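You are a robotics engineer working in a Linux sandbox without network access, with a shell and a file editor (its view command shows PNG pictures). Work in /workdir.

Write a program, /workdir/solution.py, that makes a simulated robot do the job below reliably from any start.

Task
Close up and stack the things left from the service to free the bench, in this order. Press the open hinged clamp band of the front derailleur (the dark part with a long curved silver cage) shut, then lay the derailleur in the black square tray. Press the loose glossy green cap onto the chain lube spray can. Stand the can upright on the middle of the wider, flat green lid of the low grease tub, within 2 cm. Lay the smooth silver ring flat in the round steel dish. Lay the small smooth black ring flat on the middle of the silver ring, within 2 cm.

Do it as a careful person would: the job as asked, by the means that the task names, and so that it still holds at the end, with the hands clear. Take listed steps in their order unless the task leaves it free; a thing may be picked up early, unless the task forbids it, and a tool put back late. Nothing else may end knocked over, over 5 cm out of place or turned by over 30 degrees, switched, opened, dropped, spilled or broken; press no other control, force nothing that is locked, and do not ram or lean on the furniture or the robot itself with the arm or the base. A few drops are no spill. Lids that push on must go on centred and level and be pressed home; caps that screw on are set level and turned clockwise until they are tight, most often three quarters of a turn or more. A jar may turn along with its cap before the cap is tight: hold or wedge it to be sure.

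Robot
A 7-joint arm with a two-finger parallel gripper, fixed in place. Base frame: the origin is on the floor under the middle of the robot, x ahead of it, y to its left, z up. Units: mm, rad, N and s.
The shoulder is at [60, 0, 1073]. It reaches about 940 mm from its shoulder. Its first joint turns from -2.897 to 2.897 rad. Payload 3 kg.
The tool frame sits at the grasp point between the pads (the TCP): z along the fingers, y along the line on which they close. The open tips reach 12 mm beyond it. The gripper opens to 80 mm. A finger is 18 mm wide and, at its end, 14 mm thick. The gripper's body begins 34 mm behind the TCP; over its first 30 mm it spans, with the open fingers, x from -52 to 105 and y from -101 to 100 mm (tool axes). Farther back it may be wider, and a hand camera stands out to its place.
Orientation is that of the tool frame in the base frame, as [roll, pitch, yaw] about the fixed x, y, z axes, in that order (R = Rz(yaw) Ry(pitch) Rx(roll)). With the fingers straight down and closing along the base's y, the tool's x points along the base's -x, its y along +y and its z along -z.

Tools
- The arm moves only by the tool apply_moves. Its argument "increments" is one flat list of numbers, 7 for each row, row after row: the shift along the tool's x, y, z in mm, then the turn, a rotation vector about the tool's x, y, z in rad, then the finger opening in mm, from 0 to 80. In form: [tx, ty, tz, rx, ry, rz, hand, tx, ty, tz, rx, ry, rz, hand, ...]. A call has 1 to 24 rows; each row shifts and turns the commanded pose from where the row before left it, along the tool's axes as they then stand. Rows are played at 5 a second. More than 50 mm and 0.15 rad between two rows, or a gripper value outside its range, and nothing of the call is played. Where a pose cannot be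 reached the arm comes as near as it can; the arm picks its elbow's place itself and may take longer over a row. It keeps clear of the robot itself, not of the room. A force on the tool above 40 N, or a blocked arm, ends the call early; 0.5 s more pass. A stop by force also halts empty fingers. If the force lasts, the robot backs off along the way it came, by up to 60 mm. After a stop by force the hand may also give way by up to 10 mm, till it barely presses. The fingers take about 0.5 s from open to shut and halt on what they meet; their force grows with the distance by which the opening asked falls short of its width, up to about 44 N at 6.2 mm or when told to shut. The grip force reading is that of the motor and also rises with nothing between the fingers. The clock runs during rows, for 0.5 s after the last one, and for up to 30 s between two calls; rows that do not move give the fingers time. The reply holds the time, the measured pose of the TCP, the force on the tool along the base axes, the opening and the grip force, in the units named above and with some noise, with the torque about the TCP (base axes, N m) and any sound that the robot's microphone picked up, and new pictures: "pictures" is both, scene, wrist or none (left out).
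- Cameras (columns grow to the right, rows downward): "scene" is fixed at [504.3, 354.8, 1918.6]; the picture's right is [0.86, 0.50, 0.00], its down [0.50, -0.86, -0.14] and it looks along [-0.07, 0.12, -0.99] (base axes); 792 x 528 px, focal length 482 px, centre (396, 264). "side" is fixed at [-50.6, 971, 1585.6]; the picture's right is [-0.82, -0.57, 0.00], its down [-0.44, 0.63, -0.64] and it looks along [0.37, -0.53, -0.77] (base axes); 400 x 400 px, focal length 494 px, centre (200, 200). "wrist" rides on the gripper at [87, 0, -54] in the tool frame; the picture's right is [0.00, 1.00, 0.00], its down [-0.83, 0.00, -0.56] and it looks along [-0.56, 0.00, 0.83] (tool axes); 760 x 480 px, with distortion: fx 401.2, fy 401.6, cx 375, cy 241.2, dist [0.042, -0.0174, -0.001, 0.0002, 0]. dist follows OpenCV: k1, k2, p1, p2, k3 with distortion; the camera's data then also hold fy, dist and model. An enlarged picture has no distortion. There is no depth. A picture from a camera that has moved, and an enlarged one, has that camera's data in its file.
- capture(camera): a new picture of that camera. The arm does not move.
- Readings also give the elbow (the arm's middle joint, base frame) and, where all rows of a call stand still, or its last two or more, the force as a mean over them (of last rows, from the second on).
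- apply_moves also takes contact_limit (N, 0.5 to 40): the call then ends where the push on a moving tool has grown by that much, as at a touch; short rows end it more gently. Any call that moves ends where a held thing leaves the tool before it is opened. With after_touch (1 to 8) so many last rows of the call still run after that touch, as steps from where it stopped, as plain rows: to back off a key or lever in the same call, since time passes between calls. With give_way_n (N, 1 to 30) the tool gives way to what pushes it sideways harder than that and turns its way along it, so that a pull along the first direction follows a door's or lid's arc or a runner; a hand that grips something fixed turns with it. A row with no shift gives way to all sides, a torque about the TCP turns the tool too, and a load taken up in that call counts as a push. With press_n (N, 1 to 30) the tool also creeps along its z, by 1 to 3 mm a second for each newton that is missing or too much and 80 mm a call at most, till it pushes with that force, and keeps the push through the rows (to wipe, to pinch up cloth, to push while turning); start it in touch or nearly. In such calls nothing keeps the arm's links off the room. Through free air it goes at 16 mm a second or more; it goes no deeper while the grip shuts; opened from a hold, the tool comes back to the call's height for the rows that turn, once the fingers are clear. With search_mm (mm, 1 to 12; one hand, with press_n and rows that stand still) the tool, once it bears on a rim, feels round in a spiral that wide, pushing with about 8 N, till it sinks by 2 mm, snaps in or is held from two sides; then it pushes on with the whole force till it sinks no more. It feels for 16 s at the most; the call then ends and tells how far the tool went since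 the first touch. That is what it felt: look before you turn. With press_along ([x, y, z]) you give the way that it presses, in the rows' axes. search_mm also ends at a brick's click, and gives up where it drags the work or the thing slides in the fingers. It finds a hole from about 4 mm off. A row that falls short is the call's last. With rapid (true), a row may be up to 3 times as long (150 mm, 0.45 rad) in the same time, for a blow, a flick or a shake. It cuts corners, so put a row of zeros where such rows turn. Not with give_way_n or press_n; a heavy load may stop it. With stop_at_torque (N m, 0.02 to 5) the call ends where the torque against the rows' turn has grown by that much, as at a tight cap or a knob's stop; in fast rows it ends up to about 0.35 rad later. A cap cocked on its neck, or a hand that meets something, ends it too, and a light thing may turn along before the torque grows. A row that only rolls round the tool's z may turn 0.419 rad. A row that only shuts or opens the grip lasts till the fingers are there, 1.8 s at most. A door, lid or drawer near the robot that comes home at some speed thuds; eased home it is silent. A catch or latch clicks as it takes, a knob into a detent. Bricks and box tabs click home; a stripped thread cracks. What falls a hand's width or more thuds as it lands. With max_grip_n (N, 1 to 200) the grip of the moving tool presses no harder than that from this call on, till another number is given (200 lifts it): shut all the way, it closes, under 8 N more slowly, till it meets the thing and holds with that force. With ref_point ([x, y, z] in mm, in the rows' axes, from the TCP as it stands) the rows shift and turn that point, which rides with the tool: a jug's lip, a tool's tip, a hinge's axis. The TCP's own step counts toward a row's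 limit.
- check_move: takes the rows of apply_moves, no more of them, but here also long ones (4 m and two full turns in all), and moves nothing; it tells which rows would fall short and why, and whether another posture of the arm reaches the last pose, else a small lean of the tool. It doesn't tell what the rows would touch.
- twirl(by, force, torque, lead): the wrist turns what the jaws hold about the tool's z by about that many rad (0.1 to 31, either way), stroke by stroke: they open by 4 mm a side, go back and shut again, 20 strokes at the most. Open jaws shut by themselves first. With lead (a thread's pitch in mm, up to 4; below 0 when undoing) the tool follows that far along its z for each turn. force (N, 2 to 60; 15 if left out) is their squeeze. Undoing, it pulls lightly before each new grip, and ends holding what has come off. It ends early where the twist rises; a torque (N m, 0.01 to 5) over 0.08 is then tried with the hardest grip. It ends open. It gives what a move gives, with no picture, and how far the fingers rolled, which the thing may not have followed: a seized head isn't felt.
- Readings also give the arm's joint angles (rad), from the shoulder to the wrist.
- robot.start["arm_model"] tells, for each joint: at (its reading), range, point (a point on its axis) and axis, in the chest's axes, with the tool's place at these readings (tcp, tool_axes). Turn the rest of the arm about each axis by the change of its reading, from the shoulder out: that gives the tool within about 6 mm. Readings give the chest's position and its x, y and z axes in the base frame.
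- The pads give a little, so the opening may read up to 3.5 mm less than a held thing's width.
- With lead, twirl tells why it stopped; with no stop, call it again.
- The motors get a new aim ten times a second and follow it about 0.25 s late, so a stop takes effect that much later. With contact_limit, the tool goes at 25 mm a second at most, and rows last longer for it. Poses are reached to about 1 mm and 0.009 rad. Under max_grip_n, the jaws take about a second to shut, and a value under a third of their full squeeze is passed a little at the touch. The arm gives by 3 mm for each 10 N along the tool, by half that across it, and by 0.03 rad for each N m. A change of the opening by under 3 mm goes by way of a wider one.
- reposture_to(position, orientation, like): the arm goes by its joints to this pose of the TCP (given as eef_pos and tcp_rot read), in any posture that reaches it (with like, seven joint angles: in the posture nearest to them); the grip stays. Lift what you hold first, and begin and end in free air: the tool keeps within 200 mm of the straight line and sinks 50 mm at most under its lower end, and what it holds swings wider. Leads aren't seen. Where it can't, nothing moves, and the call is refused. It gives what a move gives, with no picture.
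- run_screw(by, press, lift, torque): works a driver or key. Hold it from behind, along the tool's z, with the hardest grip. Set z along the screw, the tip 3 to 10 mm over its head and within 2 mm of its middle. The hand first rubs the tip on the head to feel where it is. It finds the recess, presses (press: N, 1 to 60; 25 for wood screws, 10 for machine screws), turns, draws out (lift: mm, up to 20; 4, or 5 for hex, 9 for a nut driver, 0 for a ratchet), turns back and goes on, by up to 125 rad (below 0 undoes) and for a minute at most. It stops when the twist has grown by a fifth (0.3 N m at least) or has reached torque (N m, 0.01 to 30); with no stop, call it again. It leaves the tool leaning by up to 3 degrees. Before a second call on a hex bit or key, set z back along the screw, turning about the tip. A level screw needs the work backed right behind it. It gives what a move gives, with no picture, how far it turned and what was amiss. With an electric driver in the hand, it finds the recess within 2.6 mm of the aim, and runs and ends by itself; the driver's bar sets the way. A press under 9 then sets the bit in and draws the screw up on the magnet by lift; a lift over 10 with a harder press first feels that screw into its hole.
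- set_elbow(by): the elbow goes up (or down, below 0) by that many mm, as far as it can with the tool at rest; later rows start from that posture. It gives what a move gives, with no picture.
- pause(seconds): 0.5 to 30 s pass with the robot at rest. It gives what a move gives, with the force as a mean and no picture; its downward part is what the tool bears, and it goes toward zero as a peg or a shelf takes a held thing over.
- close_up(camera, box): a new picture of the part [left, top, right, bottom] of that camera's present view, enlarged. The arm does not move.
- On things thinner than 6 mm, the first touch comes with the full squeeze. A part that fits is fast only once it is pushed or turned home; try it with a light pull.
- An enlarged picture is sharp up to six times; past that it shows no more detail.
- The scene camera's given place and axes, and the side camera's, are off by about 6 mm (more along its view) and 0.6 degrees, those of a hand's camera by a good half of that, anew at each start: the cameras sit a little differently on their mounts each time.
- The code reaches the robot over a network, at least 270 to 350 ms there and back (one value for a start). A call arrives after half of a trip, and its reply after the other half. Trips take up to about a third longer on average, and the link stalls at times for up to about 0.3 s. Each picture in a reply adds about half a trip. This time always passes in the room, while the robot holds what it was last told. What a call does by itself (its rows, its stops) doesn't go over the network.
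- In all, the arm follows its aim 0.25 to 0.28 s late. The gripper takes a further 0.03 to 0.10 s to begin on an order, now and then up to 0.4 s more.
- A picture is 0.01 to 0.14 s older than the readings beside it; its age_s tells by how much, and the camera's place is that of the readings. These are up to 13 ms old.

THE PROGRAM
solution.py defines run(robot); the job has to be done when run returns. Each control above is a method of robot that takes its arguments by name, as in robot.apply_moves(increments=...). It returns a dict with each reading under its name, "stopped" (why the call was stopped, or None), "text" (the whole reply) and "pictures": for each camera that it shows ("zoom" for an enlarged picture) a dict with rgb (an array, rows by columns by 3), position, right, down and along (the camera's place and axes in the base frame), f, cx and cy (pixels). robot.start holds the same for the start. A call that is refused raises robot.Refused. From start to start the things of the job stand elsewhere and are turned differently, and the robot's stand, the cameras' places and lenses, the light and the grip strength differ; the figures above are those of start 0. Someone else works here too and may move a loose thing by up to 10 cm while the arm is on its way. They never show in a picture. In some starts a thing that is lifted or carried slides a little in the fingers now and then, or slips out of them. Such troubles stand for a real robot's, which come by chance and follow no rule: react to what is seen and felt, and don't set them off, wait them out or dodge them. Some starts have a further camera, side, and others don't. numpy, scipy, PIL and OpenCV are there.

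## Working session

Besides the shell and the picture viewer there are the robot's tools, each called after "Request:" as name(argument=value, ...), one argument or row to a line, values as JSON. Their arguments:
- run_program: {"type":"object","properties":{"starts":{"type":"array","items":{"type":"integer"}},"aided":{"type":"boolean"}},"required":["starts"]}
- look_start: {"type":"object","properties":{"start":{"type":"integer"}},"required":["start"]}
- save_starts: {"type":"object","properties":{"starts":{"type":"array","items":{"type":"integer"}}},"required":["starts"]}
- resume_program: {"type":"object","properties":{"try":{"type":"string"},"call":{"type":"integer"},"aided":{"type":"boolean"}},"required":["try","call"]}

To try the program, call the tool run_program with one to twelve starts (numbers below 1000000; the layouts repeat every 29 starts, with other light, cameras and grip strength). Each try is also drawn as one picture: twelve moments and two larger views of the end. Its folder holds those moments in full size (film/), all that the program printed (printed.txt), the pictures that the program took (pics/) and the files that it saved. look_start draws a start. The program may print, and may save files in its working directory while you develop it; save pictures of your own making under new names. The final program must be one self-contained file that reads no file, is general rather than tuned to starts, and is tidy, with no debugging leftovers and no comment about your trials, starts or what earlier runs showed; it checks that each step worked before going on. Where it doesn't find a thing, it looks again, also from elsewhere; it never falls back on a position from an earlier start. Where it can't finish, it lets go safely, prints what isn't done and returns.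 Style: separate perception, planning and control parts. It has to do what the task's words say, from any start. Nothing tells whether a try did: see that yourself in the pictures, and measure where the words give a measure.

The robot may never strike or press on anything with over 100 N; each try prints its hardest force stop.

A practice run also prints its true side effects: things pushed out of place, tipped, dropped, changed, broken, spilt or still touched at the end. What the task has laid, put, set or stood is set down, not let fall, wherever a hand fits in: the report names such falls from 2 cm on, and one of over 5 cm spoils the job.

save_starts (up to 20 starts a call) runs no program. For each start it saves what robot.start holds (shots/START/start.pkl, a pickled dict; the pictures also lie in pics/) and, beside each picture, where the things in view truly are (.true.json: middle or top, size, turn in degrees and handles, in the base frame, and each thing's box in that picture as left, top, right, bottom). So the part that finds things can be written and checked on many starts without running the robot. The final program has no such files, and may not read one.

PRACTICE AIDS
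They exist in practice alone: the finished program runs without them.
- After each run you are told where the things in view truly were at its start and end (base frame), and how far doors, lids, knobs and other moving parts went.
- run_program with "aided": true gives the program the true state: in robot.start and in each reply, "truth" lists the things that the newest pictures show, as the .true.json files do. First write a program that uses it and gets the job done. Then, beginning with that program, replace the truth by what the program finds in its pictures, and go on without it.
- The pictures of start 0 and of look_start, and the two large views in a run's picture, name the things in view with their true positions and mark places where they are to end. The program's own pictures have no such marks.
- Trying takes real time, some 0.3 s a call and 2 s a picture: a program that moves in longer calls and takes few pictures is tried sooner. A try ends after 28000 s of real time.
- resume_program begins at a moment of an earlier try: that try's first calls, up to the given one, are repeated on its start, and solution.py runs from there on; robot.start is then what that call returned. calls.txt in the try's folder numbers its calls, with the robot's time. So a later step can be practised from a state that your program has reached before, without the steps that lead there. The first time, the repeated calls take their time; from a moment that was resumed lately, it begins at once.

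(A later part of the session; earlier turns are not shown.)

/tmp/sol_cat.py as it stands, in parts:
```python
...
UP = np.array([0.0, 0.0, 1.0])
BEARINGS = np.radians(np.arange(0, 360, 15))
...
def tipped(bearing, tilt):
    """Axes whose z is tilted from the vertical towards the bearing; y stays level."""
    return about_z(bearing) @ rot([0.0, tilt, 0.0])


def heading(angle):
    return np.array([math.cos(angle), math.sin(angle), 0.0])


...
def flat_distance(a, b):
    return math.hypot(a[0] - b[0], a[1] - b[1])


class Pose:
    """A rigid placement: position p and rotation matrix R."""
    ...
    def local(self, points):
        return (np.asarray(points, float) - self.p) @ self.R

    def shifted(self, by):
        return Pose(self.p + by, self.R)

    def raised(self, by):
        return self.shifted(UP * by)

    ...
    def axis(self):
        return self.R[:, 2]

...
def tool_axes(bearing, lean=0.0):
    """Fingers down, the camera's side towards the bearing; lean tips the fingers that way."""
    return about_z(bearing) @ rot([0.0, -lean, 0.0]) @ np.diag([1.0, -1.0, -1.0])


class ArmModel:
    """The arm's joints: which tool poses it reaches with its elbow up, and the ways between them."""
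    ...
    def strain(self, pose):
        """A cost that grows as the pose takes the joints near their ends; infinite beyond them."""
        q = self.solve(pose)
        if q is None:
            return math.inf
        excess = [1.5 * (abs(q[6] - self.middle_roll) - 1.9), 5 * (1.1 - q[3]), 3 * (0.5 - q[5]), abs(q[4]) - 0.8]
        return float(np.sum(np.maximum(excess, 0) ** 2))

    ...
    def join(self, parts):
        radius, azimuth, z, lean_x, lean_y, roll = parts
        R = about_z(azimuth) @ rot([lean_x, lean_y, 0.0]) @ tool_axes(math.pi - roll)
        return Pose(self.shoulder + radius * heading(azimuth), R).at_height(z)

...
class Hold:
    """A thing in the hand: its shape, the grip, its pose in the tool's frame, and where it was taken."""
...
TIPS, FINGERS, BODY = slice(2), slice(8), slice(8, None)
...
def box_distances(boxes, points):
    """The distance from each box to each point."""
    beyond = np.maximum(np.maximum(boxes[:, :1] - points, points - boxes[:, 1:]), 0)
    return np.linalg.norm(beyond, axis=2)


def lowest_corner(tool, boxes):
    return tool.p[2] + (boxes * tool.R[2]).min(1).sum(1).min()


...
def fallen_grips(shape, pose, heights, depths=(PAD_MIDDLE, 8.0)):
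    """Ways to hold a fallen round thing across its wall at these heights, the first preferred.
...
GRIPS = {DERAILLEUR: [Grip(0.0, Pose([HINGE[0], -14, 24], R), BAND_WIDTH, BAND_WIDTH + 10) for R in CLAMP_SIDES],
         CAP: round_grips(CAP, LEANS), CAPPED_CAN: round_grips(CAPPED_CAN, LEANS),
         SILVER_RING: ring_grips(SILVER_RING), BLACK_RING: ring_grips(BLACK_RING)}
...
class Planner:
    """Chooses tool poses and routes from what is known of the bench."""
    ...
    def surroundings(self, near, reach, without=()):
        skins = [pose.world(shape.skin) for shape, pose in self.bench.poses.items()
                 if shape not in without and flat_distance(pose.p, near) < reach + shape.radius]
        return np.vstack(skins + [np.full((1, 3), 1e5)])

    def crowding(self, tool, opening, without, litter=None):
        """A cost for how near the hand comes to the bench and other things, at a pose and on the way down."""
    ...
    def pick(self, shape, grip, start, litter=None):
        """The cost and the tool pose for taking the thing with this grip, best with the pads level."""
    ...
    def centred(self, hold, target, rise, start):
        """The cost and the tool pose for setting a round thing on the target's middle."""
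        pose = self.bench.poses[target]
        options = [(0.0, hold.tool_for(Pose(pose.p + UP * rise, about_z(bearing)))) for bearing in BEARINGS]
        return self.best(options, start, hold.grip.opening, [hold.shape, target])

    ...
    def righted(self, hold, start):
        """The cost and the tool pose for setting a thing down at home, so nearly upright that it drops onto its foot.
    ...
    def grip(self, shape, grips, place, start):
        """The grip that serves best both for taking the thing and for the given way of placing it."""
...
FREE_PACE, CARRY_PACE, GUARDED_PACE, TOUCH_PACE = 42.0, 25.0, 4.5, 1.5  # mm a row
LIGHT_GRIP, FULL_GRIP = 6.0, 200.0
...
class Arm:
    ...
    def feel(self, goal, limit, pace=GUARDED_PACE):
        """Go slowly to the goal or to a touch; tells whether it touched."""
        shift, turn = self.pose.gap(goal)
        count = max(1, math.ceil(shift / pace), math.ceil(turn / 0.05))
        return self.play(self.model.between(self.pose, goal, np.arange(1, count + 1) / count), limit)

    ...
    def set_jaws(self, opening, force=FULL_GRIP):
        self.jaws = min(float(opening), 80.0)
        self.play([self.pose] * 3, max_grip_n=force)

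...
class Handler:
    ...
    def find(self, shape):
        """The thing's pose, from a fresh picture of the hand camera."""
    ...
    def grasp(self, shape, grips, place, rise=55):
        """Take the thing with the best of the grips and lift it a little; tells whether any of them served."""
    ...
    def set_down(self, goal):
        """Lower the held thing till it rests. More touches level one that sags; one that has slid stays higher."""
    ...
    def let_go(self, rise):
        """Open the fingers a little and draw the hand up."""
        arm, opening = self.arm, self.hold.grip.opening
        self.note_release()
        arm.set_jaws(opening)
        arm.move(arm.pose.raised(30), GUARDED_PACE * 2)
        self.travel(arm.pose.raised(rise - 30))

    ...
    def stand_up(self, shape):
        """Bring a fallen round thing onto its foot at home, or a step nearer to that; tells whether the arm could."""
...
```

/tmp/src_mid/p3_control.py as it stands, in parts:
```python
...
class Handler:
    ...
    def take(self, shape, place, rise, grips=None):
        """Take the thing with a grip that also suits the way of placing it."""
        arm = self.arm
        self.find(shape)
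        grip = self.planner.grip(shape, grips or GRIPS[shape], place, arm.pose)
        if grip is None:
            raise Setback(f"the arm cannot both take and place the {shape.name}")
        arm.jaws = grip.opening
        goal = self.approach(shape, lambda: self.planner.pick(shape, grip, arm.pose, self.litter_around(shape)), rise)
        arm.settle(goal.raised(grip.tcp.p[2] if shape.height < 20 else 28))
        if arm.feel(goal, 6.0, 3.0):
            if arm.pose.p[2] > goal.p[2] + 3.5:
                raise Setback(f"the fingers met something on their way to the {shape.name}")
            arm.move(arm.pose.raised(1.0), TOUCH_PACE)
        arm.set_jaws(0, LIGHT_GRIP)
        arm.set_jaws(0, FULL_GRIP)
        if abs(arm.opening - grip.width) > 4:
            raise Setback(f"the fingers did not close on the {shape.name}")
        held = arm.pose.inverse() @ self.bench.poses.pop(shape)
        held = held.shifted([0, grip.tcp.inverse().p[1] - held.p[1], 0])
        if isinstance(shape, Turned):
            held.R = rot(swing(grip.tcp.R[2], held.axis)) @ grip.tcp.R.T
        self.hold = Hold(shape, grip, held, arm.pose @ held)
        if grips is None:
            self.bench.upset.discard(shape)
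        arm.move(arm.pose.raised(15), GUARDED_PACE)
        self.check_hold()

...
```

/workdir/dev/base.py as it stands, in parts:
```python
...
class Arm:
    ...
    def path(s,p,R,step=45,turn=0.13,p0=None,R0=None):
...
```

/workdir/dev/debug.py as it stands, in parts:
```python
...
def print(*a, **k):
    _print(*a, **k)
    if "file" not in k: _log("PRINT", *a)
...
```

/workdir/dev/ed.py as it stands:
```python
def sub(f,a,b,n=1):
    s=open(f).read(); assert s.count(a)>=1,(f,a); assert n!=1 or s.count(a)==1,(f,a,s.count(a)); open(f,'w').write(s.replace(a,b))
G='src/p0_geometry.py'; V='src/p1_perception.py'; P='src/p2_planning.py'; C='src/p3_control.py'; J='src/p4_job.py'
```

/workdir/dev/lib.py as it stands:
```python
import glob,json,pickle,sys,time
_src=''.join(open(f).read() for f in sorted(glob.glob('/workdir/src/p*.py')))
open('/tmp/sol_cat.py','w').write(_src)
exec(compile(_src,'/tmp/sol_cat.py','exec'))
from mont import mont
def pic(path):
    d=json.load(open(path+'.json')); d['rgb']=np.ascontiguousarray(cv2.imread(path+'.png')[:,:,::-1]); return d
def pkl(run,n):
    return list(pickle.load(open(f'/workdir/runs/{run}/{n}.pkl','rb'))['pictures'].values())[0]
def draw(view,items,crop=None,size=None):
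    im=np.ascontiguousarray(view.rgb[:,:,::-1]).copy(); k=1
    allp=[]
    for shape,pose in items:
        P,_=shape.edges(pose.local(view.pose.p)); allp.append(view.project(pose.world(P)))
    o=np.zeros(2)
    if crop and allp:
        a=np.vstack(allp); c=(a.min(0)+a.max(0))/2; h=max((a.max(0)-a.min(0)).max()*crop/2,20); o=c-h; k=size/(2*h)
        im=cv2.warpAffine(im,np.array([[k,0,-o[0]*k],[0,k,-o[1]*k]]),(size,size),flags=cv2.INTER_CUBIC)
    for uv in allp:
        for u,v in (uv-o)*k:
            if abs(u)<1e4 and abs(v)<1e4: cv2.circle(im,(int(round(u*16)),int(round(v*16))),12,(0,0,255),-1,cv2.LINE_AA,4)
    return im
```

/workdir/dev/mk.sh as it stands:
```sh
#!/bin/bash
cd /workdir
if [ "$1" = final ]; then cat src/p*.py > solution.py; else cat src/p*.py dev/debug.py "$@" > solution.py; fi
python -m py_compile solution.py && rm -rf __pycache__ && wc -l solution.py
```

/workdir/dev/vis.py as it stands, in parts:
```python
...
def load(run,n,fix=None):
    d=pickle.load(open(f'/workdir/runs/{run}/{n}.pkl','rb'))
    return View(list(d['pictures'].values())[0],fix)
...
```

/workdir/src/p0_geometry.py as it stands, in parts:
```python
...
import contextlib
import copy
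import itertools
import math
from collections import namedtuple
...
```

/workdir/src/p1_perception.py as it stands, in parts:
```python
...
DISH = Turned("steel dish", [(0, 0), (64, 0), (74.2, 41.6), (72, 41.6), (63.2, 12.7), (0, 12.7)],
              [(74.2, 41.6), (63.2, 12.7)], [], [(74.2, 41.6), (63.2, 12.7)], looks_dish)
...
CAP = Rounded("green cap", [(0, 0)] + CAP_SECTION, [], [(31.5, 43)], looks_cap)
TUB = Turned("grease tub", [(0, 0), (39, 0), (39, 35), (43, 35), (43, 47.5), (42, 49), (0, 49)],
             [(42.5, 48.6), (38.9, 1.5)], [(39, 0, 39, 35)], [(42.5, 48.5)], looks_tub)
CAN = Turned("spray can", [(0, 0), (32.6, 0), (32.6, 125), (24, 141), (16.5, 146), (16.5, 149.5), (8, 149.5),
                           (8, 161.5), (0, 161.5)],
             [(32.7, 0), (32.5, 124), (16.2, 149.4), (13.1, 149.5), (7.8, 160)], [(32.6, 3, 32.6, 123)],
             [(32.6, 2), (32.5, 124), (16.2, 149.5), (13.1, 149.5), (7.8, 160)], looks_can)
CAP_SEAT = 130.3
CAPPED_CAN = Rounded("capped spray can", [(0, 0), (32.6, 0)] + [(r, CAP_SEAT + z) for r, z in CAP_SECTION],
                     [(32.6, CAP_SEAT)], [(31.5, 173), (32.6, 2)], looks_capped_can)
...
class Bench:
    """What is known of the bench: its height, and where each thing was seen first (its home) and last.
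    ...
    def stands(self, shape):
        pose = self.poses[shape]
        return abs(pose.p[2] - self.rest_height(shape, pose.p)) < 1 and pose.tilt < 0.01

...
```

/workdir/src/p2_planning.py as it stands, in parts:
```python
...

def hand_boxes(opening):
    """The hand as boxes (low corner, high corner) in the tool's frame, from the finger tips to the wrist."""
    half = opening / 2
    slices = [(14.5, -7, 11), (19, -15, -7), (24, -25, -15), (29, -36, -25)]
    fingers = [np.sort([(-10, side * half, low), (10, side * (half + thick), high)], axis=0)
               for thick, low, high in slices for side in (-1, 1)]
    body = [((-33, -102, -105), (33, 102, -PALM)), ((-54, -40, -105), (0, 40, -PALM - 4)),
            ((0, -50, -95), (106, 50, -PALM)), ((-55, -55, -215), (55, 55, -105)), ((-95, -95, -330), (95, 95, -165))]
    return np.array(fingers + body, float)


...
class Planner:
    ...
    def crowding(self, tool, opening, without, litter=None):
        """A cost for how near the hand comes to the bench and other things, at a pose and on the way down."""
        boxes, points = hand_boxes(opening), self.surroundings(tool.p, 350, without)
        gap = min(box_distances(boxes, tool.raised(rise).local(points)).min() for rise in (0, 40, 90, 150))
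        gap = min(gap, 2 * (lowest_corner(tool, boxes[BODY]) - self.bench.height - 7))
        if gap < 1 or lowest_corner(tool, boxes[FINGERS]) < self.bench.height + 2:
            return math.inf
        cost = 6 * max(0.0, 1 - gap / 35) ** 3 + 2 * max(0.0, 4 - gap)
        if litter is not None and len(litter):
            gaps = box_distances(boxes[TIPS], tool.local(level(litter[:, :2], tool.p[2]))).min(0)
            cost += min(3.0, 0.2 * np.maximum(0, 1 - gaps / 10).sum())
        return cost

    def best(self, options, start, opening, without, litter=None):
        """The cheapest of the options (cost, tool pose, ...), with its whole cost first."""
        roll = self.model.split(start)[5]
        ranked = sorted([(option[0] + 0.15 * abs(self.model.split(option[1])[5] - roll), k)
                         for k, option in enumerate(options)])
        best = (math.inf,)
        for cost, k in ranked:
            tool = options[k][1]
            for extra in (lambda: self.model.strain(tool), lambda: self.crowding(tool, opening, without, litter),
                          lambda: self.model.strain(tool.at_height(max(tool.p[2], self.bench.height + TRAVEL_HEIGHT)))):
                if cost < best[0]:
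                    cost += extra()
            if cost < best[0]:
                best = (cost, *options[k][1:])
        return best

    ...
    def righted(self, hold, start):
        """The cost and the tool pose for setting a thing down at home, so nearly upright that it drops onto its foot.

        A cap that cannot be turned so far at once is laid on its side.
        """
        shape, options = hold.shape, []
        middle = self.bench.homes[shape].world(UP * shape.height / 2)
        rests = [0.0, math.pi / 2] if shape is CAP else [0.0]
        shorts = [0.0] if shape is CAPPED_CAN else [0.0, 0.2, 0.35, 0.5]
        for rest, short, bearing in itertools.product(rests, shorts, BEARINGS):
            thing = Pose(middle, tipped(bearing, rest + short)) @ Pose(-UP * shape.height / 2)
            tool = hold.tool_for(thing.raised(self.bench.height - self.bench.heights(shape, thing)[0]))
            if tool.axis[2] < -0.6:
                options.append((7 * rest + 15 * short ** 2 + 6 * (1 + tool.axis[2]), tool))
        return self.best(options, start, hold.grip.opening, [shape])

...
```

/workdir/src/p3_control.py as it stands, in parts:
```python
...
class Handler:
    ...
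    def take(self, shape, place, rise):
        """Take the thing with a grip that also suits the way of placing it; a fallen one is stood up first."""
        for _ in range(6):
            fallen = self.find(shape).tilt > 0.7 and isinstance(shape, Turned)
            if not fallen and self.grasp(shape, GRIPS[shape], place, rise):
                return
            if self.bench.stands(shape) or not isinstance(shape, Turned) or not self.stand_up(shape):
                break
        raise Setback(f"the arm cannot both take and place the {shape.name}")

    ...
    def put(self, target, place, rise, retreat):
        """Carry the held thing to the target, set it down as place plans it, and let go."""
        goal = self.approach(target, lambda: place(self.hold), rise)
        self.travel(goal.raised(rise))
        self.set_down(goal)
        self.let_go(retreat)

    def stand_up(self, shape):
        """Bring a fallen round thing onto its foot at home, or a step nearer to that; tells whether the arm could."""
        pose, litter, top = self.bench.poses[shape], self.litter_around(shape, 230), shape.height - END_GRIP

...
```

View /workdir/runs/054_start21/film.png

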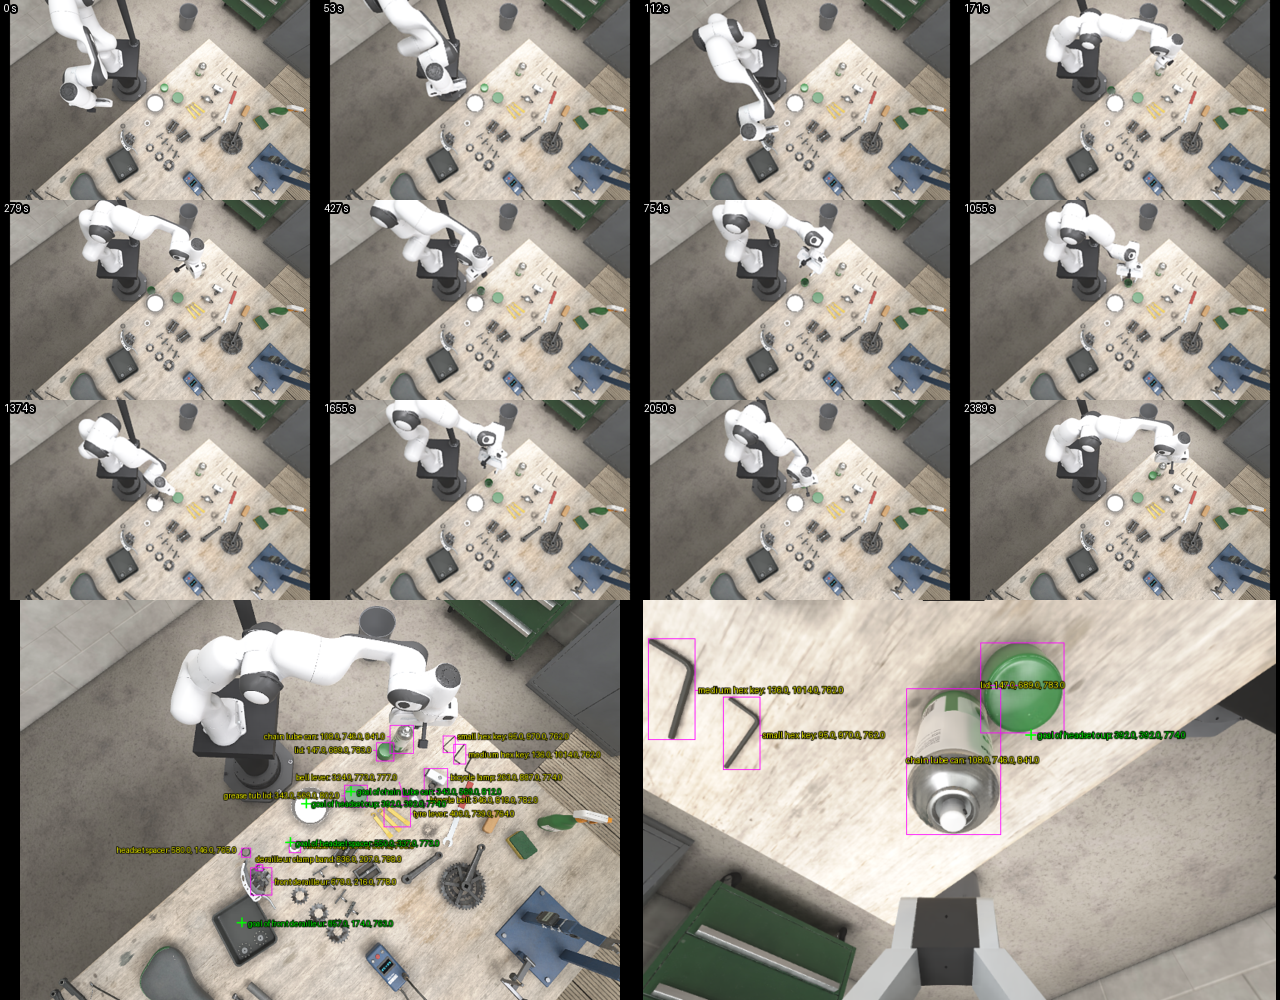

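```bash
cd /workdir && python - <<'E'
import sys; sys.path.insert(0,'dev')
from ed import *
sub(P,'''        rests = [0.0, math.pi / 2] if shape is CAP else [0.0]
        shorts = [0.0] if shape is CAPPED_CAN else [0.0, 0.2, 0.35, 0.5]
        for rest, short, bearing in itertools.product(rests, shorts, BEARINGS):
            thing = Pose(middle, tipped(bearing, rest + short)) @ Pose(-UP * shape.height / 2)
''','''        tilts = [0.0] if shape is CAPPED_CAN else [0.0, 0.2, 0.35, 0.5] + [math.pi / 2] * (shape is CAP)
        for tilt, bearing in itertools.product(tilts, BEARINGS):
            thing = Pose(middle, tipped(bearing, tilt)) @ Pose(-UP * shape.height / 2)
''')
sub(P,'''(7 * rest + 15 * short ** 2 + 6 * (1 + tool.axis[2]), tool)''','''(min(15 * tilt ** 2, 11) + 6 * (1 + tool.axis[2]), tool)''')
E
cd dev && cat > t61.py <<'E'
from lib import *
st=pickle.load(open('/workdir/shots/20/start.pkl','rb')); M=ArmModel(st)
start=Pose([300,400,1025],tool_axes(0))
def setup(can):
    B=Bench(); B.poses={CAN:Pose(can),TUB:Pose([343,569,760]),DISH:Pose([392,392,760])}; B.homes[CAP]=Pose([262,460,760]); return B,Planner(M,B)
hs=[34,12,23]
B,Pl=setup([108,746,760])
for p in ([290,356],[219,490],[200,600],[250,800]):
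    pose=B.poses[CAP]=Pose([*p,806],tipped(1.0,math.pi-0.01)); t=time.time()
    g=Pl.grip(CAP,fallen_grips(CAP,pose,hs),lambda h:Pl.righted(h,start),start)
    if g:
        c,tool=Pl.righted(Hold(CAP,g),start); print('upside',p,g.tcp.p.round(),'pick',round(Pl.pick(CAP,g,start)[0],1),'place',round(c,1),'tilt',math.degrees((tool@Hold(CAP,g).pose).tilt),time.time()-t)
    else: print('upside',p,None)
for d in (66,70,75,80,85,90):
    out=[]
    for b in (-1.0,0.5,2.0,3.5):
        pose=B.poses[CAP]=B.poses[CAN].shifted(d*heading(b)); t=time.time()
        g=Pl.grip(CAP,GRIPS[CAP],lambda h:Pl.centred(h,CAN,CAP_SEAT,start),start); k='D'
        if not g: g=Pl.grip(CAP,eval(sys.argv[1]),lambda h:Pl.righted(h,start),start); k='F'
        out.append('%s %s ax%.2f %.1f (%.0fs)'%(k,g.tcp.p.round(),g.tcp.R[2,0],Pl.pick(CAP,g,start)[0],time.time()-t) if g else 'none')
    print(d,' | '.join(out))
E
python t61.py "fallen_grips(CAP,pose,hs)"
```

```text
Still running in the background as job /tmp/bash_jobs.1000/1e86a059159c (pid 11496).
```

```bash
sleep 240; cat /tmp/bash_jobs.1000/1e86a059159c/stdout /tmp/bash_jobs.1000/1e86a059159c/stderr; ps aux | grep t61 | head -3
```

```text
upside [290, 356] None
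upside [219, 490] None
upside [200, 600] None
upside [250, 800] None
66 F [-3.  0. 41.] ax-0.43 3.8 (42s) | none | none | F [-6.  0. 39.] ax0.77 3.3 (38s)
70 F [-3.  0. 41.] ax-0.43 2.8 (60s) | none | none | F [-6.  0. 39.] ax0.77 2.3 (34s)
75 F [-2.  0. 38.] ax-0.43 2.2 (63s) | none | none | F [-6.  0. 39.] ax0.77 1.4 (27s)
80 F [-2.  0. 38.] ax-0.43 1.3 (42s) | F [-3.  0. 41.] ax-0.43 11.6 (24s) | none | F [-3.  0. 37.] ax0.77 1.1 (26s)
85 F [-2.  0. 38.] ax-0.43 0.7 (32s) | F [-3.  0. 41.] ax-0.43 11.6 (24s) | none | F [-3.  0. 37.] ax0.77 0.6 (32s)
90 D [ 0.  0. 23.] ax0.00 6.0 (4s) | F [-6.  0. 39.] ax0.77 5.0 (32s) | none | D [ 0.  0. 23.] ax0.00 6.8 (1s)
agent    11521  0.0  0.0   4320  2628 ?        S    05:17   0:00 grep t61
```

```bash
cd /workdir && python - <<'E'
import sys; sys.path.insert(0,'dev')
from ed import *
sub(P,'''        tilts = [0.0] if shape is CAPPED_CAN else [0.0, 0.2, 0.35, 0.5] + [math.pi / 2] * (shape is CAP)
        for tilt, bearing in itertools.product(tilts, BEARINGS):
            thing = Pose(middle, tipped(bearing, tilt)) @ Pose(-UP * shape.height / 2)
''','''        rests = [0.0, math.pi / 2] if shape is CAP else [0.0]
        shorts = [0.0] if shape is CAPPED_CAN else [0.0, 0.2, 0.35, 0.5]
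        for rest, short, bearing in itertools.product(rests, shorts, BEARINGS):
            thing = Pose(middle, tipped(bearing, rest + short)) @ Pose(-UP * shape.height / 2)
''')
sub(P,'''(min(15 * tilt ** 2, 11) + 6 * (1 + tool.axis[2]), tool)''','''(7 * rest + 15 * short ** 2 + 6 * (1 + tool.axis[2]), tool)''')
sub(P,'''        """The cost and the tool pose for setting a thing down at home, so nearly upright that it drops onto its foot.
''','''        """The cost and the tool pose for setting a thing down at home, so nearly upright that it tips onto its foot.
''')
sub(P,'''        boxes, points = hand_boxes(opening), self.surroundings(tool.p, 350, without)
        gap = min(box_distances(boxes, tool.raised(rise).local(points)).min() for rise in (0, 40, 90, 150))
        gap = min(gap, 2 * (lowest_corner(tool, boxes[BODY]) - self.bench.height - 7))
        if gap < 1 or lowest_corner(tool, boxes[FINGERS]) < self.bench.height + 2:
            return math.inf
''','''        boxes, points = hand_boxes(opening), self.surroundings(tool.p, 350, without)
        gap = 2 * (lowest_corner(tool, boxes[BODY]) - self.bench.height - 7)
        for rise in (0, 40, 90, 150):
            if gap >= 1:
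                gap = min(gap, box_distances(boxes, tool.raised(rise).local(points)).min())
        if gap < 1 or lowest_corner(tool, boxes[FINGERS]) < self.bench.height + 2:
            return math.inf
''')
sub(P,'''(lambda: self.model.strain(tool), lambda: self.crowding(tool, opening, without, litter),''','''(lambda: self.crowding(tool, opening, without, litter), lambda: self.model.strain(tool),''')
sub(P,'''def hand_boxes(opening):''','''@functools.lru_cache(maxsize=16)
def hand_boxes(opening):''')
sub(G,'import copy\n','import copy\nimport functools\n')
sub(C,'''        """Take the thing with a grip that also suits the way of placing it; a fallen one is stood up first."""
        for _ in range(6):
            fallen = self.find(shape).tilt > 0.7 and isinstance(shape, Turned)
            if not fallen and self.grasp(shape, GRIPS[shape], place, rise):
                return
            if self.bench.stands(shape) or not isinstance(shape, Turned) or not self.stand_up(shape):
                break
''','''        """Take the thing with a grip that also suits the way of placing it.

        A round one that has fallen, or is hemmed in, is first stood where it was at the start.
        """
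        for _ in range(6):
            pose, round_thing = self.find(shape), isinstance(shape, Turned)
            if not (round_thing and pose.tilt > 0.7) and self.grasp(shape, GRIPS[shape], place, rise):
                return
            at_home = self.bench.stands(shape) and flat_distance(pose.p, self.bench.homes[shape].p) < 20
            if at_home or not round_thing or not self.stand_up(shape):
                break
''')
sub(C,'''        self.set_down(goal)
        self.let_go(70)
        return True
''','''        self.set_down(goal)
        self.arm.set_jaws(0, LIGHT_GRIP)  # Pressed down in a light grip, it tips till it rests squarely.
        self.arm.feel(self.arm.pose.raised(-15), 6.0, TOUCH_PACE)
        self.let_go(70)
        return True
''')
E
cd dev; sed -i 's/for d in (66,70,75,80,85,90)/for d in (70,)/' t61.py; timeout 500 python t61.py "fallen_grips(CAP,pose,hs)"
```

```text
upside [290, 356] [-3.  0.  9.] pick 2.1 place 15.3 tilt 118.64788975654116 14.904758214950562
upside [219, 490] [-3.  0.  9.] pick 0.5 place 15.3 tilt 118.64788975654116 20.419981479644775
upside [200, 600] [-2.  0.  8.] pick 2.0 place 14.2 tilt 101.45915590261646 17.78546452522278
upside [250, 800] [-2.  0.  8.] pick 1.1 place 14.2 tilt 101.45915590261646 27.17928194999695
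70 F [-3.  0. 41.] ax-0.43 2.8 (14s) | none | none | F [-6.  0. 39.] ax0.77 2.3 (8s)
```

```bash
cd /workdir && sed -i 's/^_WHICH = .*/_WHICH = {CAP: 1, CAPPED_CAN: 2}; _STEPS = [2, 3]; _LATE = 0.0; _SEED = 0/; s/^TRIES_A_STEP, TRIES_IN_ALL = .*/TRIES_A_STEP, TRIES_IN_ALL = 6, 20/' dev/x_slip.py; dev/mk.sh dev/x_slip.py
```

```text
2112 solution.py
```

Request:
run_program(
  starts=[21,2,16,26,10,13],
  aided=true,
)

```text
start 21: the program ran to its end; ended at 550 s after 221 calls; force stops 0; side effects: lubricant can/cap on the floor; picture: runs/055_start21/film.png
truly, at the start (base frame, mm): derailleur clamp band middle [636.0, 207.0, 798.0], turned to 100.0 degrees (shut 0.0, open 100.0); front derailleur middle [679.0, 216.0, 778.0], turned -40.0 degrees; gear tray top [857.0, 174.0, 763.0], turned 125.0 degrees; chain lube can middle [108.0, 746.0, 841.0], turned 31.0 degrees; grease tub lid middle [343.0, 569.0, 802.0], turned -45.0 degrees; headset cup middle [550.0, 337.0, 766.0], turned -132.0 degrees; parts dish top [392.0, 392.0, 774.0], turned -141.0 degrees; headset spacer middle [580.0, 146.0, 765.0], turned 4.0 degrees; derailleur cage middle [695.0, 183.0, 802.0], slid to -0.0 (shut 0.0, open 12.0)
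truly, at the end (base frame, mm): derailleur clamp band middle [636.0, 207.0, 798.0], turned to 100.0 degrees (shut 0.0, open 100.0); front derailleur middle [679.0, 216.0, 778.0], turned -40.0 degrees; gear tray top [857.0, 174.0, 763.0], turned 125.0 degrees; chain lube can middle [108.0, 746.0, 841.0], turned 31.0 degrees; grease tub lid middle [343.0, 569.0, 802.0], turned -45.0 degrees; headset cup middle [550.0, 337.0, 766.0], turned -132.0 degrees; parts dish top [392.0, 392.0, 774.0], turned -140.0 degrees; headset spacer middle [580.0, 146.0, 765.0], turned 4.0 degrees
truly, parts that move: derailleur clamp band turns from 0 (shut) to 100 (open) degrees: 100 at the start, 100 to 100 on the way, 100 at the end; derailleur cage slides from 0 (shut) to 12 (open) mm: -0 at the start, -0 to -0 on the way, -0 at the end; derailleur cable arm turns from 0 (shut) to 25 (open) degrees: -0 at the start, -0 to -0 on the way, -0 at the end; left pedal spindle turns from 0 (shut) to 360 (open) degrees: -0 at the start, -0 to -0 on the way, -0 at the end; bell lever turns from 0 (shut) to 20 (open) degrees: -0 at the start, -0 to -0 on the way, -0 at the end; lamp key slides from 0 (shut) to 2 (open) mm: -0 at the start, -0 to -0 on the way, -0 at the end; kickstand foot slides from 0 (shut) to 40 (open) mm: 0 at the start, 0 to 0 on the way, 0 at the end; right pedal spindle turns from 0 (shut) to 360 (open) degrees: -0 at the start, -0 to -0 on the way, -0 at the end
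press the cap onto the can: deliberate slip at height 203
Stopping: the green cap was not found
Not done: press the cap onto the can; stand the can on the grease tub

start 2: the program ran to its end; ended at 533 s after 210 calls; force stops 0; side effects: lubricant can/cap on the floor; picture: runs/055_start2/film.png
truly, at the start (base frame, mm): derailleur clamp band middle [518.0, -469.0, 798.0], turned to 100.0 degrees (shut 0.0, open 100.0); front derailleur middle [510.0, -513.0, 778.0], turned -153.0 degrees; gear tray top [443.0, -692.0, 763.0], turned 127.0 degrees; chain lube can middle [946.0, 64.0, 841.0], turned 96.0 degrees; grease tub lid middle [817.0, -166.0, 802.0], turned -135.0 degrees; headset cup middle [600.0, -425.0, 766.0], turned 5.0 degrees; parts dish top [610.0, -233.0, 774.0], turned -119.0 degrees; headset spacer middle [478.0, -400.0, 765.0], turned 24.0 degrees; lid middle [707.0, -85.0, 783.0], turned -135.0 degrees
truly, at the end (base frame, mm): derailleur clamp band middle [518.0, -469.0, 798.0], turned to 100.0 degrees (shut 0.0, open 100.0); front derailleur middle [510.0, -513.0, 778.0], turned -153.0 degrees; gear tray top [443.0, -692.0, 763.0], turned 127.0 degrees; chain lube can middle [946.0, 64.0, 841.0], turned 96.0 degrees; grease tub lid middle [817.0, -166.0, 802.0], turned -135.0 degrees; headset cup middle [600.0, -425.0, 766.0], turned 5.0 degrees; parts dish top [610.0, -233.0, 774.0], turned -119.0 degrees; headset spacer middle [478.0, -400.0, 765.0], turned 24.0 degrees
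truly, parts that move: derailleur clamp band turns from 0 (shut) to 100 (open) degrees: 100 at the start, 100 to 100 on the way, 100 at the end; derailleur cage slides from 0 (shut) to 12 (open) mm: -0 at the start, -0 to -0 on the way, -0 at the end; derailleur cable arm turns from 0 (shut) to 25 (open) degrees: -0 at the start, -0 to -0 on the way, -0 at the end; left pedal spindle turns from 0 (shut) to 360 (open) degrees: -0 at the start, -0 to -0 on the way, -0 at the end; bell lever turns from 0 (shut) to 20 (open) degrees: -0 at the start, -0 to -0 on the way, -0 at the end; lamp key slides from 0 (shut) to 2 (open) mm: -0 at the start, -0 to -0 on the way, -0 at the end; kickstand foot slides from 0 (shut) to 40 (open) mm: 0 at the start, 0 to 0 on the way, 0 at the end; right pedal spindle turns from 0 (shut) to 360 (open) degrees: -0 at the start, -0 to -0 on the way, -0 at the end
press the cap onto the can: deliberate slip at height 211
Stopping: the green cap was not found
Not done: press the cap onto the can; stand the can on the grease tub

start 16: the program ran to its end; ended at 456 s after 178 calls; force stops 0; side effects: none; picture: runs/055_start16/film.png
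truly, at the start (base frame, mm): derailleur clamp band middle [504.0, 368.0, 798.0], turned to 100.0 degrees (shut 0.0, open 100.0); front derailleur middle [544.0, 350.0, 778.0], turned -77.0 degrees; gear tray top [764.0, 284.0, 763.0], turned -145.0 degrees; chain lube can middle [86.0, 793.0, 841.0], turned -174.0 degrees; grease tub lid middle [202.0, 711.0, 802.0], turned -45.0 degrees; headset cup middle [483.0, 460.0, 766.0], turned 128.0 degrees; parts dish top [275.0, 544.0, 774.0], turned 105.0 degrees; headset spacer middle [420.0, 489.0, 765.0], turned -31.0 degrees; derailleur cage middle [538.0, 314.0, 802.0], slid to -0.0 (shut 0.0, open 12.0); derailleur cable arm middle [631.0, 338.0, 798.0], turned to -0.0 degrees (shut 0.0, open 25.0)
truly, at the end (base frame, mm): derailleur clamp band middle [504.0, 368.0, 798.0], turned to 100.0 degrees (shut 0.0, open 100.0); front derailleur middle [544.0, 350.0, 778.0], turned -77.0 degrees; gear tray top [764.0, 284.0, 763.0], turned -145.0 degrees; chain lube can middle [202.0, 713.0, 890.0], turned -179.0 degrees; grease tub lid middle [202.0, 711.0, 802.0], turned -45.0 degrees; headset cup middle [483.0, 460.0, 766.0], turned 128.0 degrees; parts dish top [275.0, 544.0, 774.0], turned 105.0 degrees; headset spacer middle [420.0, 489.0, 765.0], turned -31.0 degrees; lid middle [202.0, 713.0, 962.0], turned 29.0 degrees; grease tub middle [202.0, 711.0, 782.0], turned -45.0 degrees; tyre lever middle [308.0, 820.0, 764.0], turned 39.0 degrees; tyre lever middle [286.0, 850.0, 764.0], turned 46.0 degrees; steel parts dish middle [275.0, 544.0, 781.0], turned 105.0 degrees; tyre lever middle [265.0, 880.0, 764.0], turned 53.0 degrees; bell lever middle [183.0, 915.0, 777.0], turned to -0.0 degrees (shut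 0.0, open 20.0); left pedal middle [424.0, 679.0, 772.0], turned -33.0 degrees
truly, parts that move: derailleur clamp band turns from 0 (shut) to 100 (open) degrees: 100 at the start, 100 to 100 on the way, 100 at the end; derailleur cage slides from 0 (shut) to 12 (open) mm: -0 at the start, -0 to -0 on the way, -0 at the end; derailleur cable arm turns from 0 (shut) to 25 (open) degrees: -0 at the start, -0 to -0 on the way, -0 at the end; left pedal spindle turns from 0 (shut) to 360 (open) degrees: -0 at the start, -0 to -0 on the way, -0 at the end; right pedal spindle turns from 0 (shut) to 360 (open) degrees: -0 at the start, -0 to -0 on the way, -0 at the end; bell lever turns from 0 (shut) to 20 (open) degrees: -0 at the start, -0 to -0 on the way, -0 at the end; kickstand foot slides from 0 (shut) to 40 (open) mm: 0 at the start, 0 to 0 on the way, 0 at the end; kickstand lock collar turns from 0 (shut) to 180 (open) degrees: -0 at the start, -0 to -0 on the way, -0 at the end
press the cap onto the can: deliberate slip at height 200
stand the can on the grease tub: deliberate slip at height 223
stand the can on the grease tub: deliberate slip at height 225
All steps are done.

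start 26: the program ran to its end; ended at 996 s after 355 calls; force stops 0; side effects: lubricant can tipped; lubricant can on the floor; lubricant can/cap on the floor; lubricant can was dropped, not set down; lubricant can/cap was dropped, not set down; picture: runs/055_start26/film.png
truly, at the start (base frame, mm): derailleur clamp band middle [698.0, 3.0, 798.0], turned to 100.0 degrees (shut 0.0, open 100.0); front derailleur middle [686.0, 46.0, 778.0], turned 53.0 degrees; gear tray top [757.0, -248.0, 763.0], turned 97.0 degrees; chain lube can middle [692.0, 608.0, 841.0], turned -125.0 degrees; grease tub lid middle [695.0, 410.0, 802.0], turned -90.0 degrees; headset cup middle [524.0, 136.0, 766.0], turned 113.0 degrees; parts dish top [655.0, 240.0, 774.0], turned -90.0 degrees; headset spacer middle [546.0, -67.0, 765.0], turned 6.0 degrees; derailleur cable arm middle [640.0, 121.0, 798.0], turned to -0.0 degrees (shut 0.0, open 25.0); lid middle [560.0, 390.0, 783.0], turned -90.0 degrees; steel parts dish middle [655.0, 240.0, 781.0], turned -90.0 degrees; derailleur cage middle [719.0, 64.0, 802.0], slid to -0.0 (shut 0.0, open 12.0)
truly, at the end (base frame, mm): derailleur clamp band middle [698.0, 3.0, 798.0], turned to 100.0 degrees (shut 0.0, open 100.0); front derailleur middle [686.0, 46.0, 778.0], turned 53.0 degrees; gear tray top [757.0, -248.0, 763.0], turned 97.0 degrees; chain lube can middle [56.0, 295.0, 33.0], turned -127.0 degrees; grease tub lid middle [695.0, 410.0, 802.0], turned -90.0 degrees; headset cup middle [524.0, 136.0, 766.0], turned 113.0 degrees; parts dish top [655.0, 240.0, 774.0], turned -90.0 degrees; headset spacer middle [546.0, -67.0, 765.0], turned 6.0 degrees
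truly, parts that move: derailleur clamp band turns from 0 (shut) to 100 (open) degrees: 100 at the start, 100 to 100 on the way, 100 at the end; derailleur cable arm turns from 0 (shut) to 25 (open) degrees: -0 at the start, -0 to -0 on the way, -0 at the end; derailleur cage slides from 0 (shut) to 12 (open) mm: -0 at the start, -0 to -0 on the way, -0 at the end; left pedal spindle turns from 0 (shut) to 360 (open) degrees: -0 at the start, -0 to -0 on the way, -0 at the end; right pedal spindle turns from 0 (shut) to 360 (open) degrees: -0 at the start, -0 to -0 on the way, -0 at the end; bell lever turns from 0 (shut) to 20 (open) degrees: -0 at the start, -0 to -0 on the way, -0 at the end; kickstand foot slides from 0 (shut) to 40 (open) mm: 0 at the start, 0 to 0 on the way, 0 at the end; lamp key slides from 0 (shut) to 2 (open) mm: -0 at the start, -0 to -0 on the way, -0 at the end
press the cap onto the can: deliberate slip at height 212
stand the can on the grease tub: deliberate slip at height 232
stand the can on the grease tub: deliberate slip at height 235
Stopping: the capped spray can was not found
Not done: stand the can on the grease tub

start 10: the program ran to its end; ended at 698 s after 257 calls; force stops 0; side effects: none; picture: runs/055_start10/film.png
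truly, at the start (base frame, mm): derailleur clamp band middle [537.0, 387.0, 799.0], turned to 100.0 degrees (shut 0.0, open 100.0); front derailleur middle [538.0, 431.0, 779.0], turned 37.0 degrees; gear tray top [714.0, 334.0, 763.0], turned -69.0 degrees; chain lube can middle [142.0, 856.0, 841.0], turned -41.0 degrees; grease tub lid middle [202.0, 781.0, 802.0], turned -45.0 degrees; headset cup middle [398.0, 631.0, 766.0], turned 130.0 degrees; parts dish top [269.0, 551.0, 774.0], turned -54.0 degrees; headset spacer middle [393.0, 464.0, 765.0], turned 50.0 degrees; lid middle [120.0, 672.0, 783.0], turned -45.0 degrees; steel parts dish middle [269.0, 551.0, 781.0], turned -54.0 degrees
truly, at the end (base frame, mm): derailleur clamp band middle [537.0, 387.0, 799.0], turned to 100.0 degrees (shut 0.0, open 100.0); front derailleur middle [538.0, 431.0, 779.0], turned 37.0 degrees; gear tray top [714.0, 334.0, 763.0], turned -69.0 degrees; chain lube can middle [203.0, 783.0, 890.0], turned 35.0 degrees; grease tub lid middle [202.0, 781.0, 802.0], turned -44.0 degrees; headset cup middle [398.0, 631.0, 766.0], turned 130.0 degrees; parts dish top [269.0, 551.0, 774.0], turned -54.0 degrees; headset spacer middle [393.0, 464.0, 765.0], turned 50.0 degrees; lid middle [203.0, 783.0, 962.0], turned 147.0 degrees; grease tub middle [202.0, 781.0, 782.0], turned -45.0 degrees; tyre lever middle [308.0, 891.0, 764.0], turned 39.0 degrees; tyre lever middle [286.0, 921.0, 764.0], turned 46.0 degrees; tyre lever middle [265.0, 951.0, 764.0], turned 53.0 degrees; steel parts dish middle [269.0, 551.0, 781.0], turned -54.0 degrees; left pedal middle [424.0, 750.0, 772.0], turned -33.0 degrees; bicycle bell middle [204.0, 1031.0, 782.0], turned -25.0 degrees
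truly, parts that move: derailleur clamp band turns from 0 (shut) to 100 (open) degrees: 100 at the start, 100 to 100 on the way, 100 at the end; derailleur cable arm turns from 0 (shut) to 25 (open) degrees: -0 at the start, -0 to -0 on the way, -0 at the end; left pedal spindle turns from 0 (shut) to 360 (open) degrees: -0 at the start, -0 to -0 on the way, -0 at the end; derailleur cage slides from 0 (shut) to 12 (open) mm: -0 at the start, -0 to -0 on the way, -0 at the end; bell lever turns from 0 (shut) to 20 (open) degrees: -0 at the start, -0 to -0 on the way, -0 at the end; kickstand foot slides from 0 (shut) to 40 (open) mm: 0 at the start, 0 to 0 on the way, 0 at the end; lamp key slides from 0 (shut) to 2 (open) mm: -0 at the start, -0 to -0 on the way, -0 at the end
press the cap onto the can: deliberate slip at height 207
stand the can on the grease tub: deliberate slip at height 231
stand the can on the grease tub: deliberate slip at height 235
All steps are done.

start 13: the program ran to its end; ended at 228 s after 81 calls; force stops 0; side effects: none; picture: runs/055_start13/film.png
truly, at the start (base frame, mm): derailleur clamp band middle [514.0, 440.0, 798.0], turned to 100.0 degrees (shut 0.0, open 100.0); front derailleur middle [558.0, 445.0, 778.0], turned -45.0 degrees; gear tray top [753.0, 405.0, 763.0], turned -43.0 degrees; chain lube can middle [92.0, 771.0, 841.0], turned 29.0 degrees; grease tub lid middle [237.0, 817.0, 802.0], turned -45.0 degrees; headset cup middle [523.0, 559.0, 766.0], turned 39.0 degrees; parts dish top [362.0, 657.0, 774.0], turned -19.0 degrees; headset spacer middle [474.0, 477.0, 765.0], turned 13.0 degrees; lid middle [155.0, 707.0, 783.0], turned -45.0 degrees
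truly, at the end (base frame, mm): derailleur clamp band middle [514.0, 440.0, 798.0], turned to 100.0 degrees (shut 0.0, open 100.0); front derailleur middle [558.0, 445.0, 778.0], turned -45.0 degrees; gear tray top [753.0, 405.0, 763.0], turned -43.0 degrees; chain lube can middle [92.0, 771.0, 841.0], turned 29.0 degrees; grease tub lid middle [237.0, 817.0, 802.0], turned -45.0 degrees; headset cup middle [523.0, 559.0, 766.0], turned 39.0 degrees; parts dish top [362.0, 657.0, 774.0], turned -19.0 degrees; headset spacer middle [474.0, 477.0, 765.0], turned 13.0 degrees; lid middle [155.0, 711.0, 783.0], turned -45.0 degrees; grease tub middle [237.0, 817.0, 782.0], turned -45.0 degrees; steel parts dish middle [362.0, 657.0, 781.0], turned -19.0 degrees; bell lever middle [218.0, 1021.0, 777.0], turned to -0.0 degrees (shut 0.0, open 20.0); tyre lever middle [343.0, 926.0, 764.0], turned 39.0 degrees; tyre lever middle [321.0, 956.0, 764.0], turned 46.0 degrees
truly, parts that move: derailleur clamp band turns from 0 (shut) to 100 (open) degrees: 100 at the start, 100 to 100 on the way, 100 at the end; derailleur cage slides from 0 (shut) to 12 (open) mm: -0 at the start, -0 to -0 on the way, -0 at the end; derailleur cable arm turns from 0 (shut) to 25 (open) degrees: -0 at the start, -0 to -0 on the way, -0 at the end; left pedal spindle turns from 0 (shut) to 360 (open) degrees: -0 at the start, -0 to -0 on the way, -0 at the end; bell lever turns from 0 (shut) to 20 (open) degrees: -0 at the start, -0 to -0 on the way, -0 at the end; kickstand foot slides from 0 (shut) to 40 (open) mm: 0 at the start, 0 to 0 on the way, 0 at the end
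press the cap onto the can: deliberate slip at height 202
press the cap onto the can: the arm cannot both take and place the green cap
press the cap onto the can: the arm cannot both take and place the green cap
press the cap onto the can: the arm cannot both take and place the green cap
press the cap onto the can: the arm cannot both take and place the green cap
press the cap onto the can: the arm cannot both take and place the green cap
Not done: press the cap onto the can; stand the can on the grease tub
```

```bash
cd /workdir && ls shots | tr '\n' ' '; cat dev/truth.py | head -20; python - <<'E'
import json,glob,itertools,numpy as np,collections
D=collections.defaultdict(list)
names=['front derailleur','gear tray','chain lube can','grease tub lid','headset cup','parts dish','headset spacer','lid']
for s in range(29):
    T={}
    for f in glob.glob(f'/workdir/shots/{s}/pics/*.true.json'):
        d=json.load(open(f)); d=d if isinstance(d,list) else d.get('things',d)
        for t in d:
            if t['name'] in names: T[t['name']]=np.array(t.get('centre',t.get('top'))[:2])
    for a,b in itertools.combinations(names,2):
        if a in T and b in T: D[a,b].append((round(np.linalg.norm(T[a]-T[b])),s))
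for k,v in D.items():
    v.sort()
    if v[0][0]<230: print(k,len(v),v[:5],v[-1])
E
```

```text
0 1 10 11 12 13 14 15 16 17 18 19 2 20 21 22 23 24 25 26 27 28 29 3 30 31 32 33 34 35 36 37 38 39 4 5 6 7 8 9 import json,glob,pickle,numpy as np
def truth(s):
    out={}
    for f in sorted(glob.glob(f'/workdir/shots/{s}/pics/*.true.json')):
        for t in json.load(open(f))['things']:
            out.setdefault(t['name'],t)
    return out
def start(s): return pickle.load(open(f'/workdir/shots/{s}/start.pkl','rb'))
('front derailleur', 'gear tray') 29 [(183, 21), (184, 7), (184, 15), (190, 20), (191, 2)] (302, 26)
('front derailleur', 'headset cup') 29 [(81, 12), (103, 15), (104, 6), (116, 1), (119, 13)] (270, 25)
('front derailleur', 'parts dish') 29 [(196, 26), (245, 0), (245, 22), (247, 12), (262, 8)] (356, 23)
('front derailleur', 'headset spacer') 29 [(90, 13), (112, 5), (112, 6), (117, 2), (121, 12)] (386, 18)
('chain lube can', 'grease tub lid') 29 [(96, 10), (107, 0), (129, 27), (133, 7), (142, 16)] (347, 28)
('chain lube can', 'headset cup') 29 [(191, 0), (341, 10), (399, 27), (457, 20), (458, 9)] (716, 6)
('chain lube can', 'parts dish') 29 [(180, 0), (245, 27), (293, 13), (303, 7), (313, 16)] (524, 19)
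('chain lube can', 'lid') 15 [(90, 13), (92, 27), (119, 20), (160, 0), (168, 14)] (334, 28)
('grease tub lid', 'parts dish') 29 [(152, 3), (163, 27), (167, 25), (174, 7), (175, 9)] (266, 5)
('grease tub lid', 'headset spacer') 29 [(214, 18), (283, 4), (293, 8), (305, 22), (311, 16)] (545, 3)
('grease tub lid', 'lid') 15 [(136, 10), (136, 11), (136, 14), (136, 15), (136, 23)] (137, 24)
('headset cup', 'parts dish') 29 [(130, 9), (136, 20), (144, 5), (147, 19), (151, 11)] (329, 14)
('headset cup', 'headset spacer') 29 [(68, 1), (69, 16), (74, 17), (82, 25), (85, 15)] (263, 11)
('parts dish', 'headset spacer') 29 [(126, 18), (136, 8), (140, 22), (140, 28), (147, 7)] (395, 3)
('parts dish', 'lid') 15 [(148, 15), (164, 28), (177, 2), (177, 11), (178, 23)] (255, 8)
```

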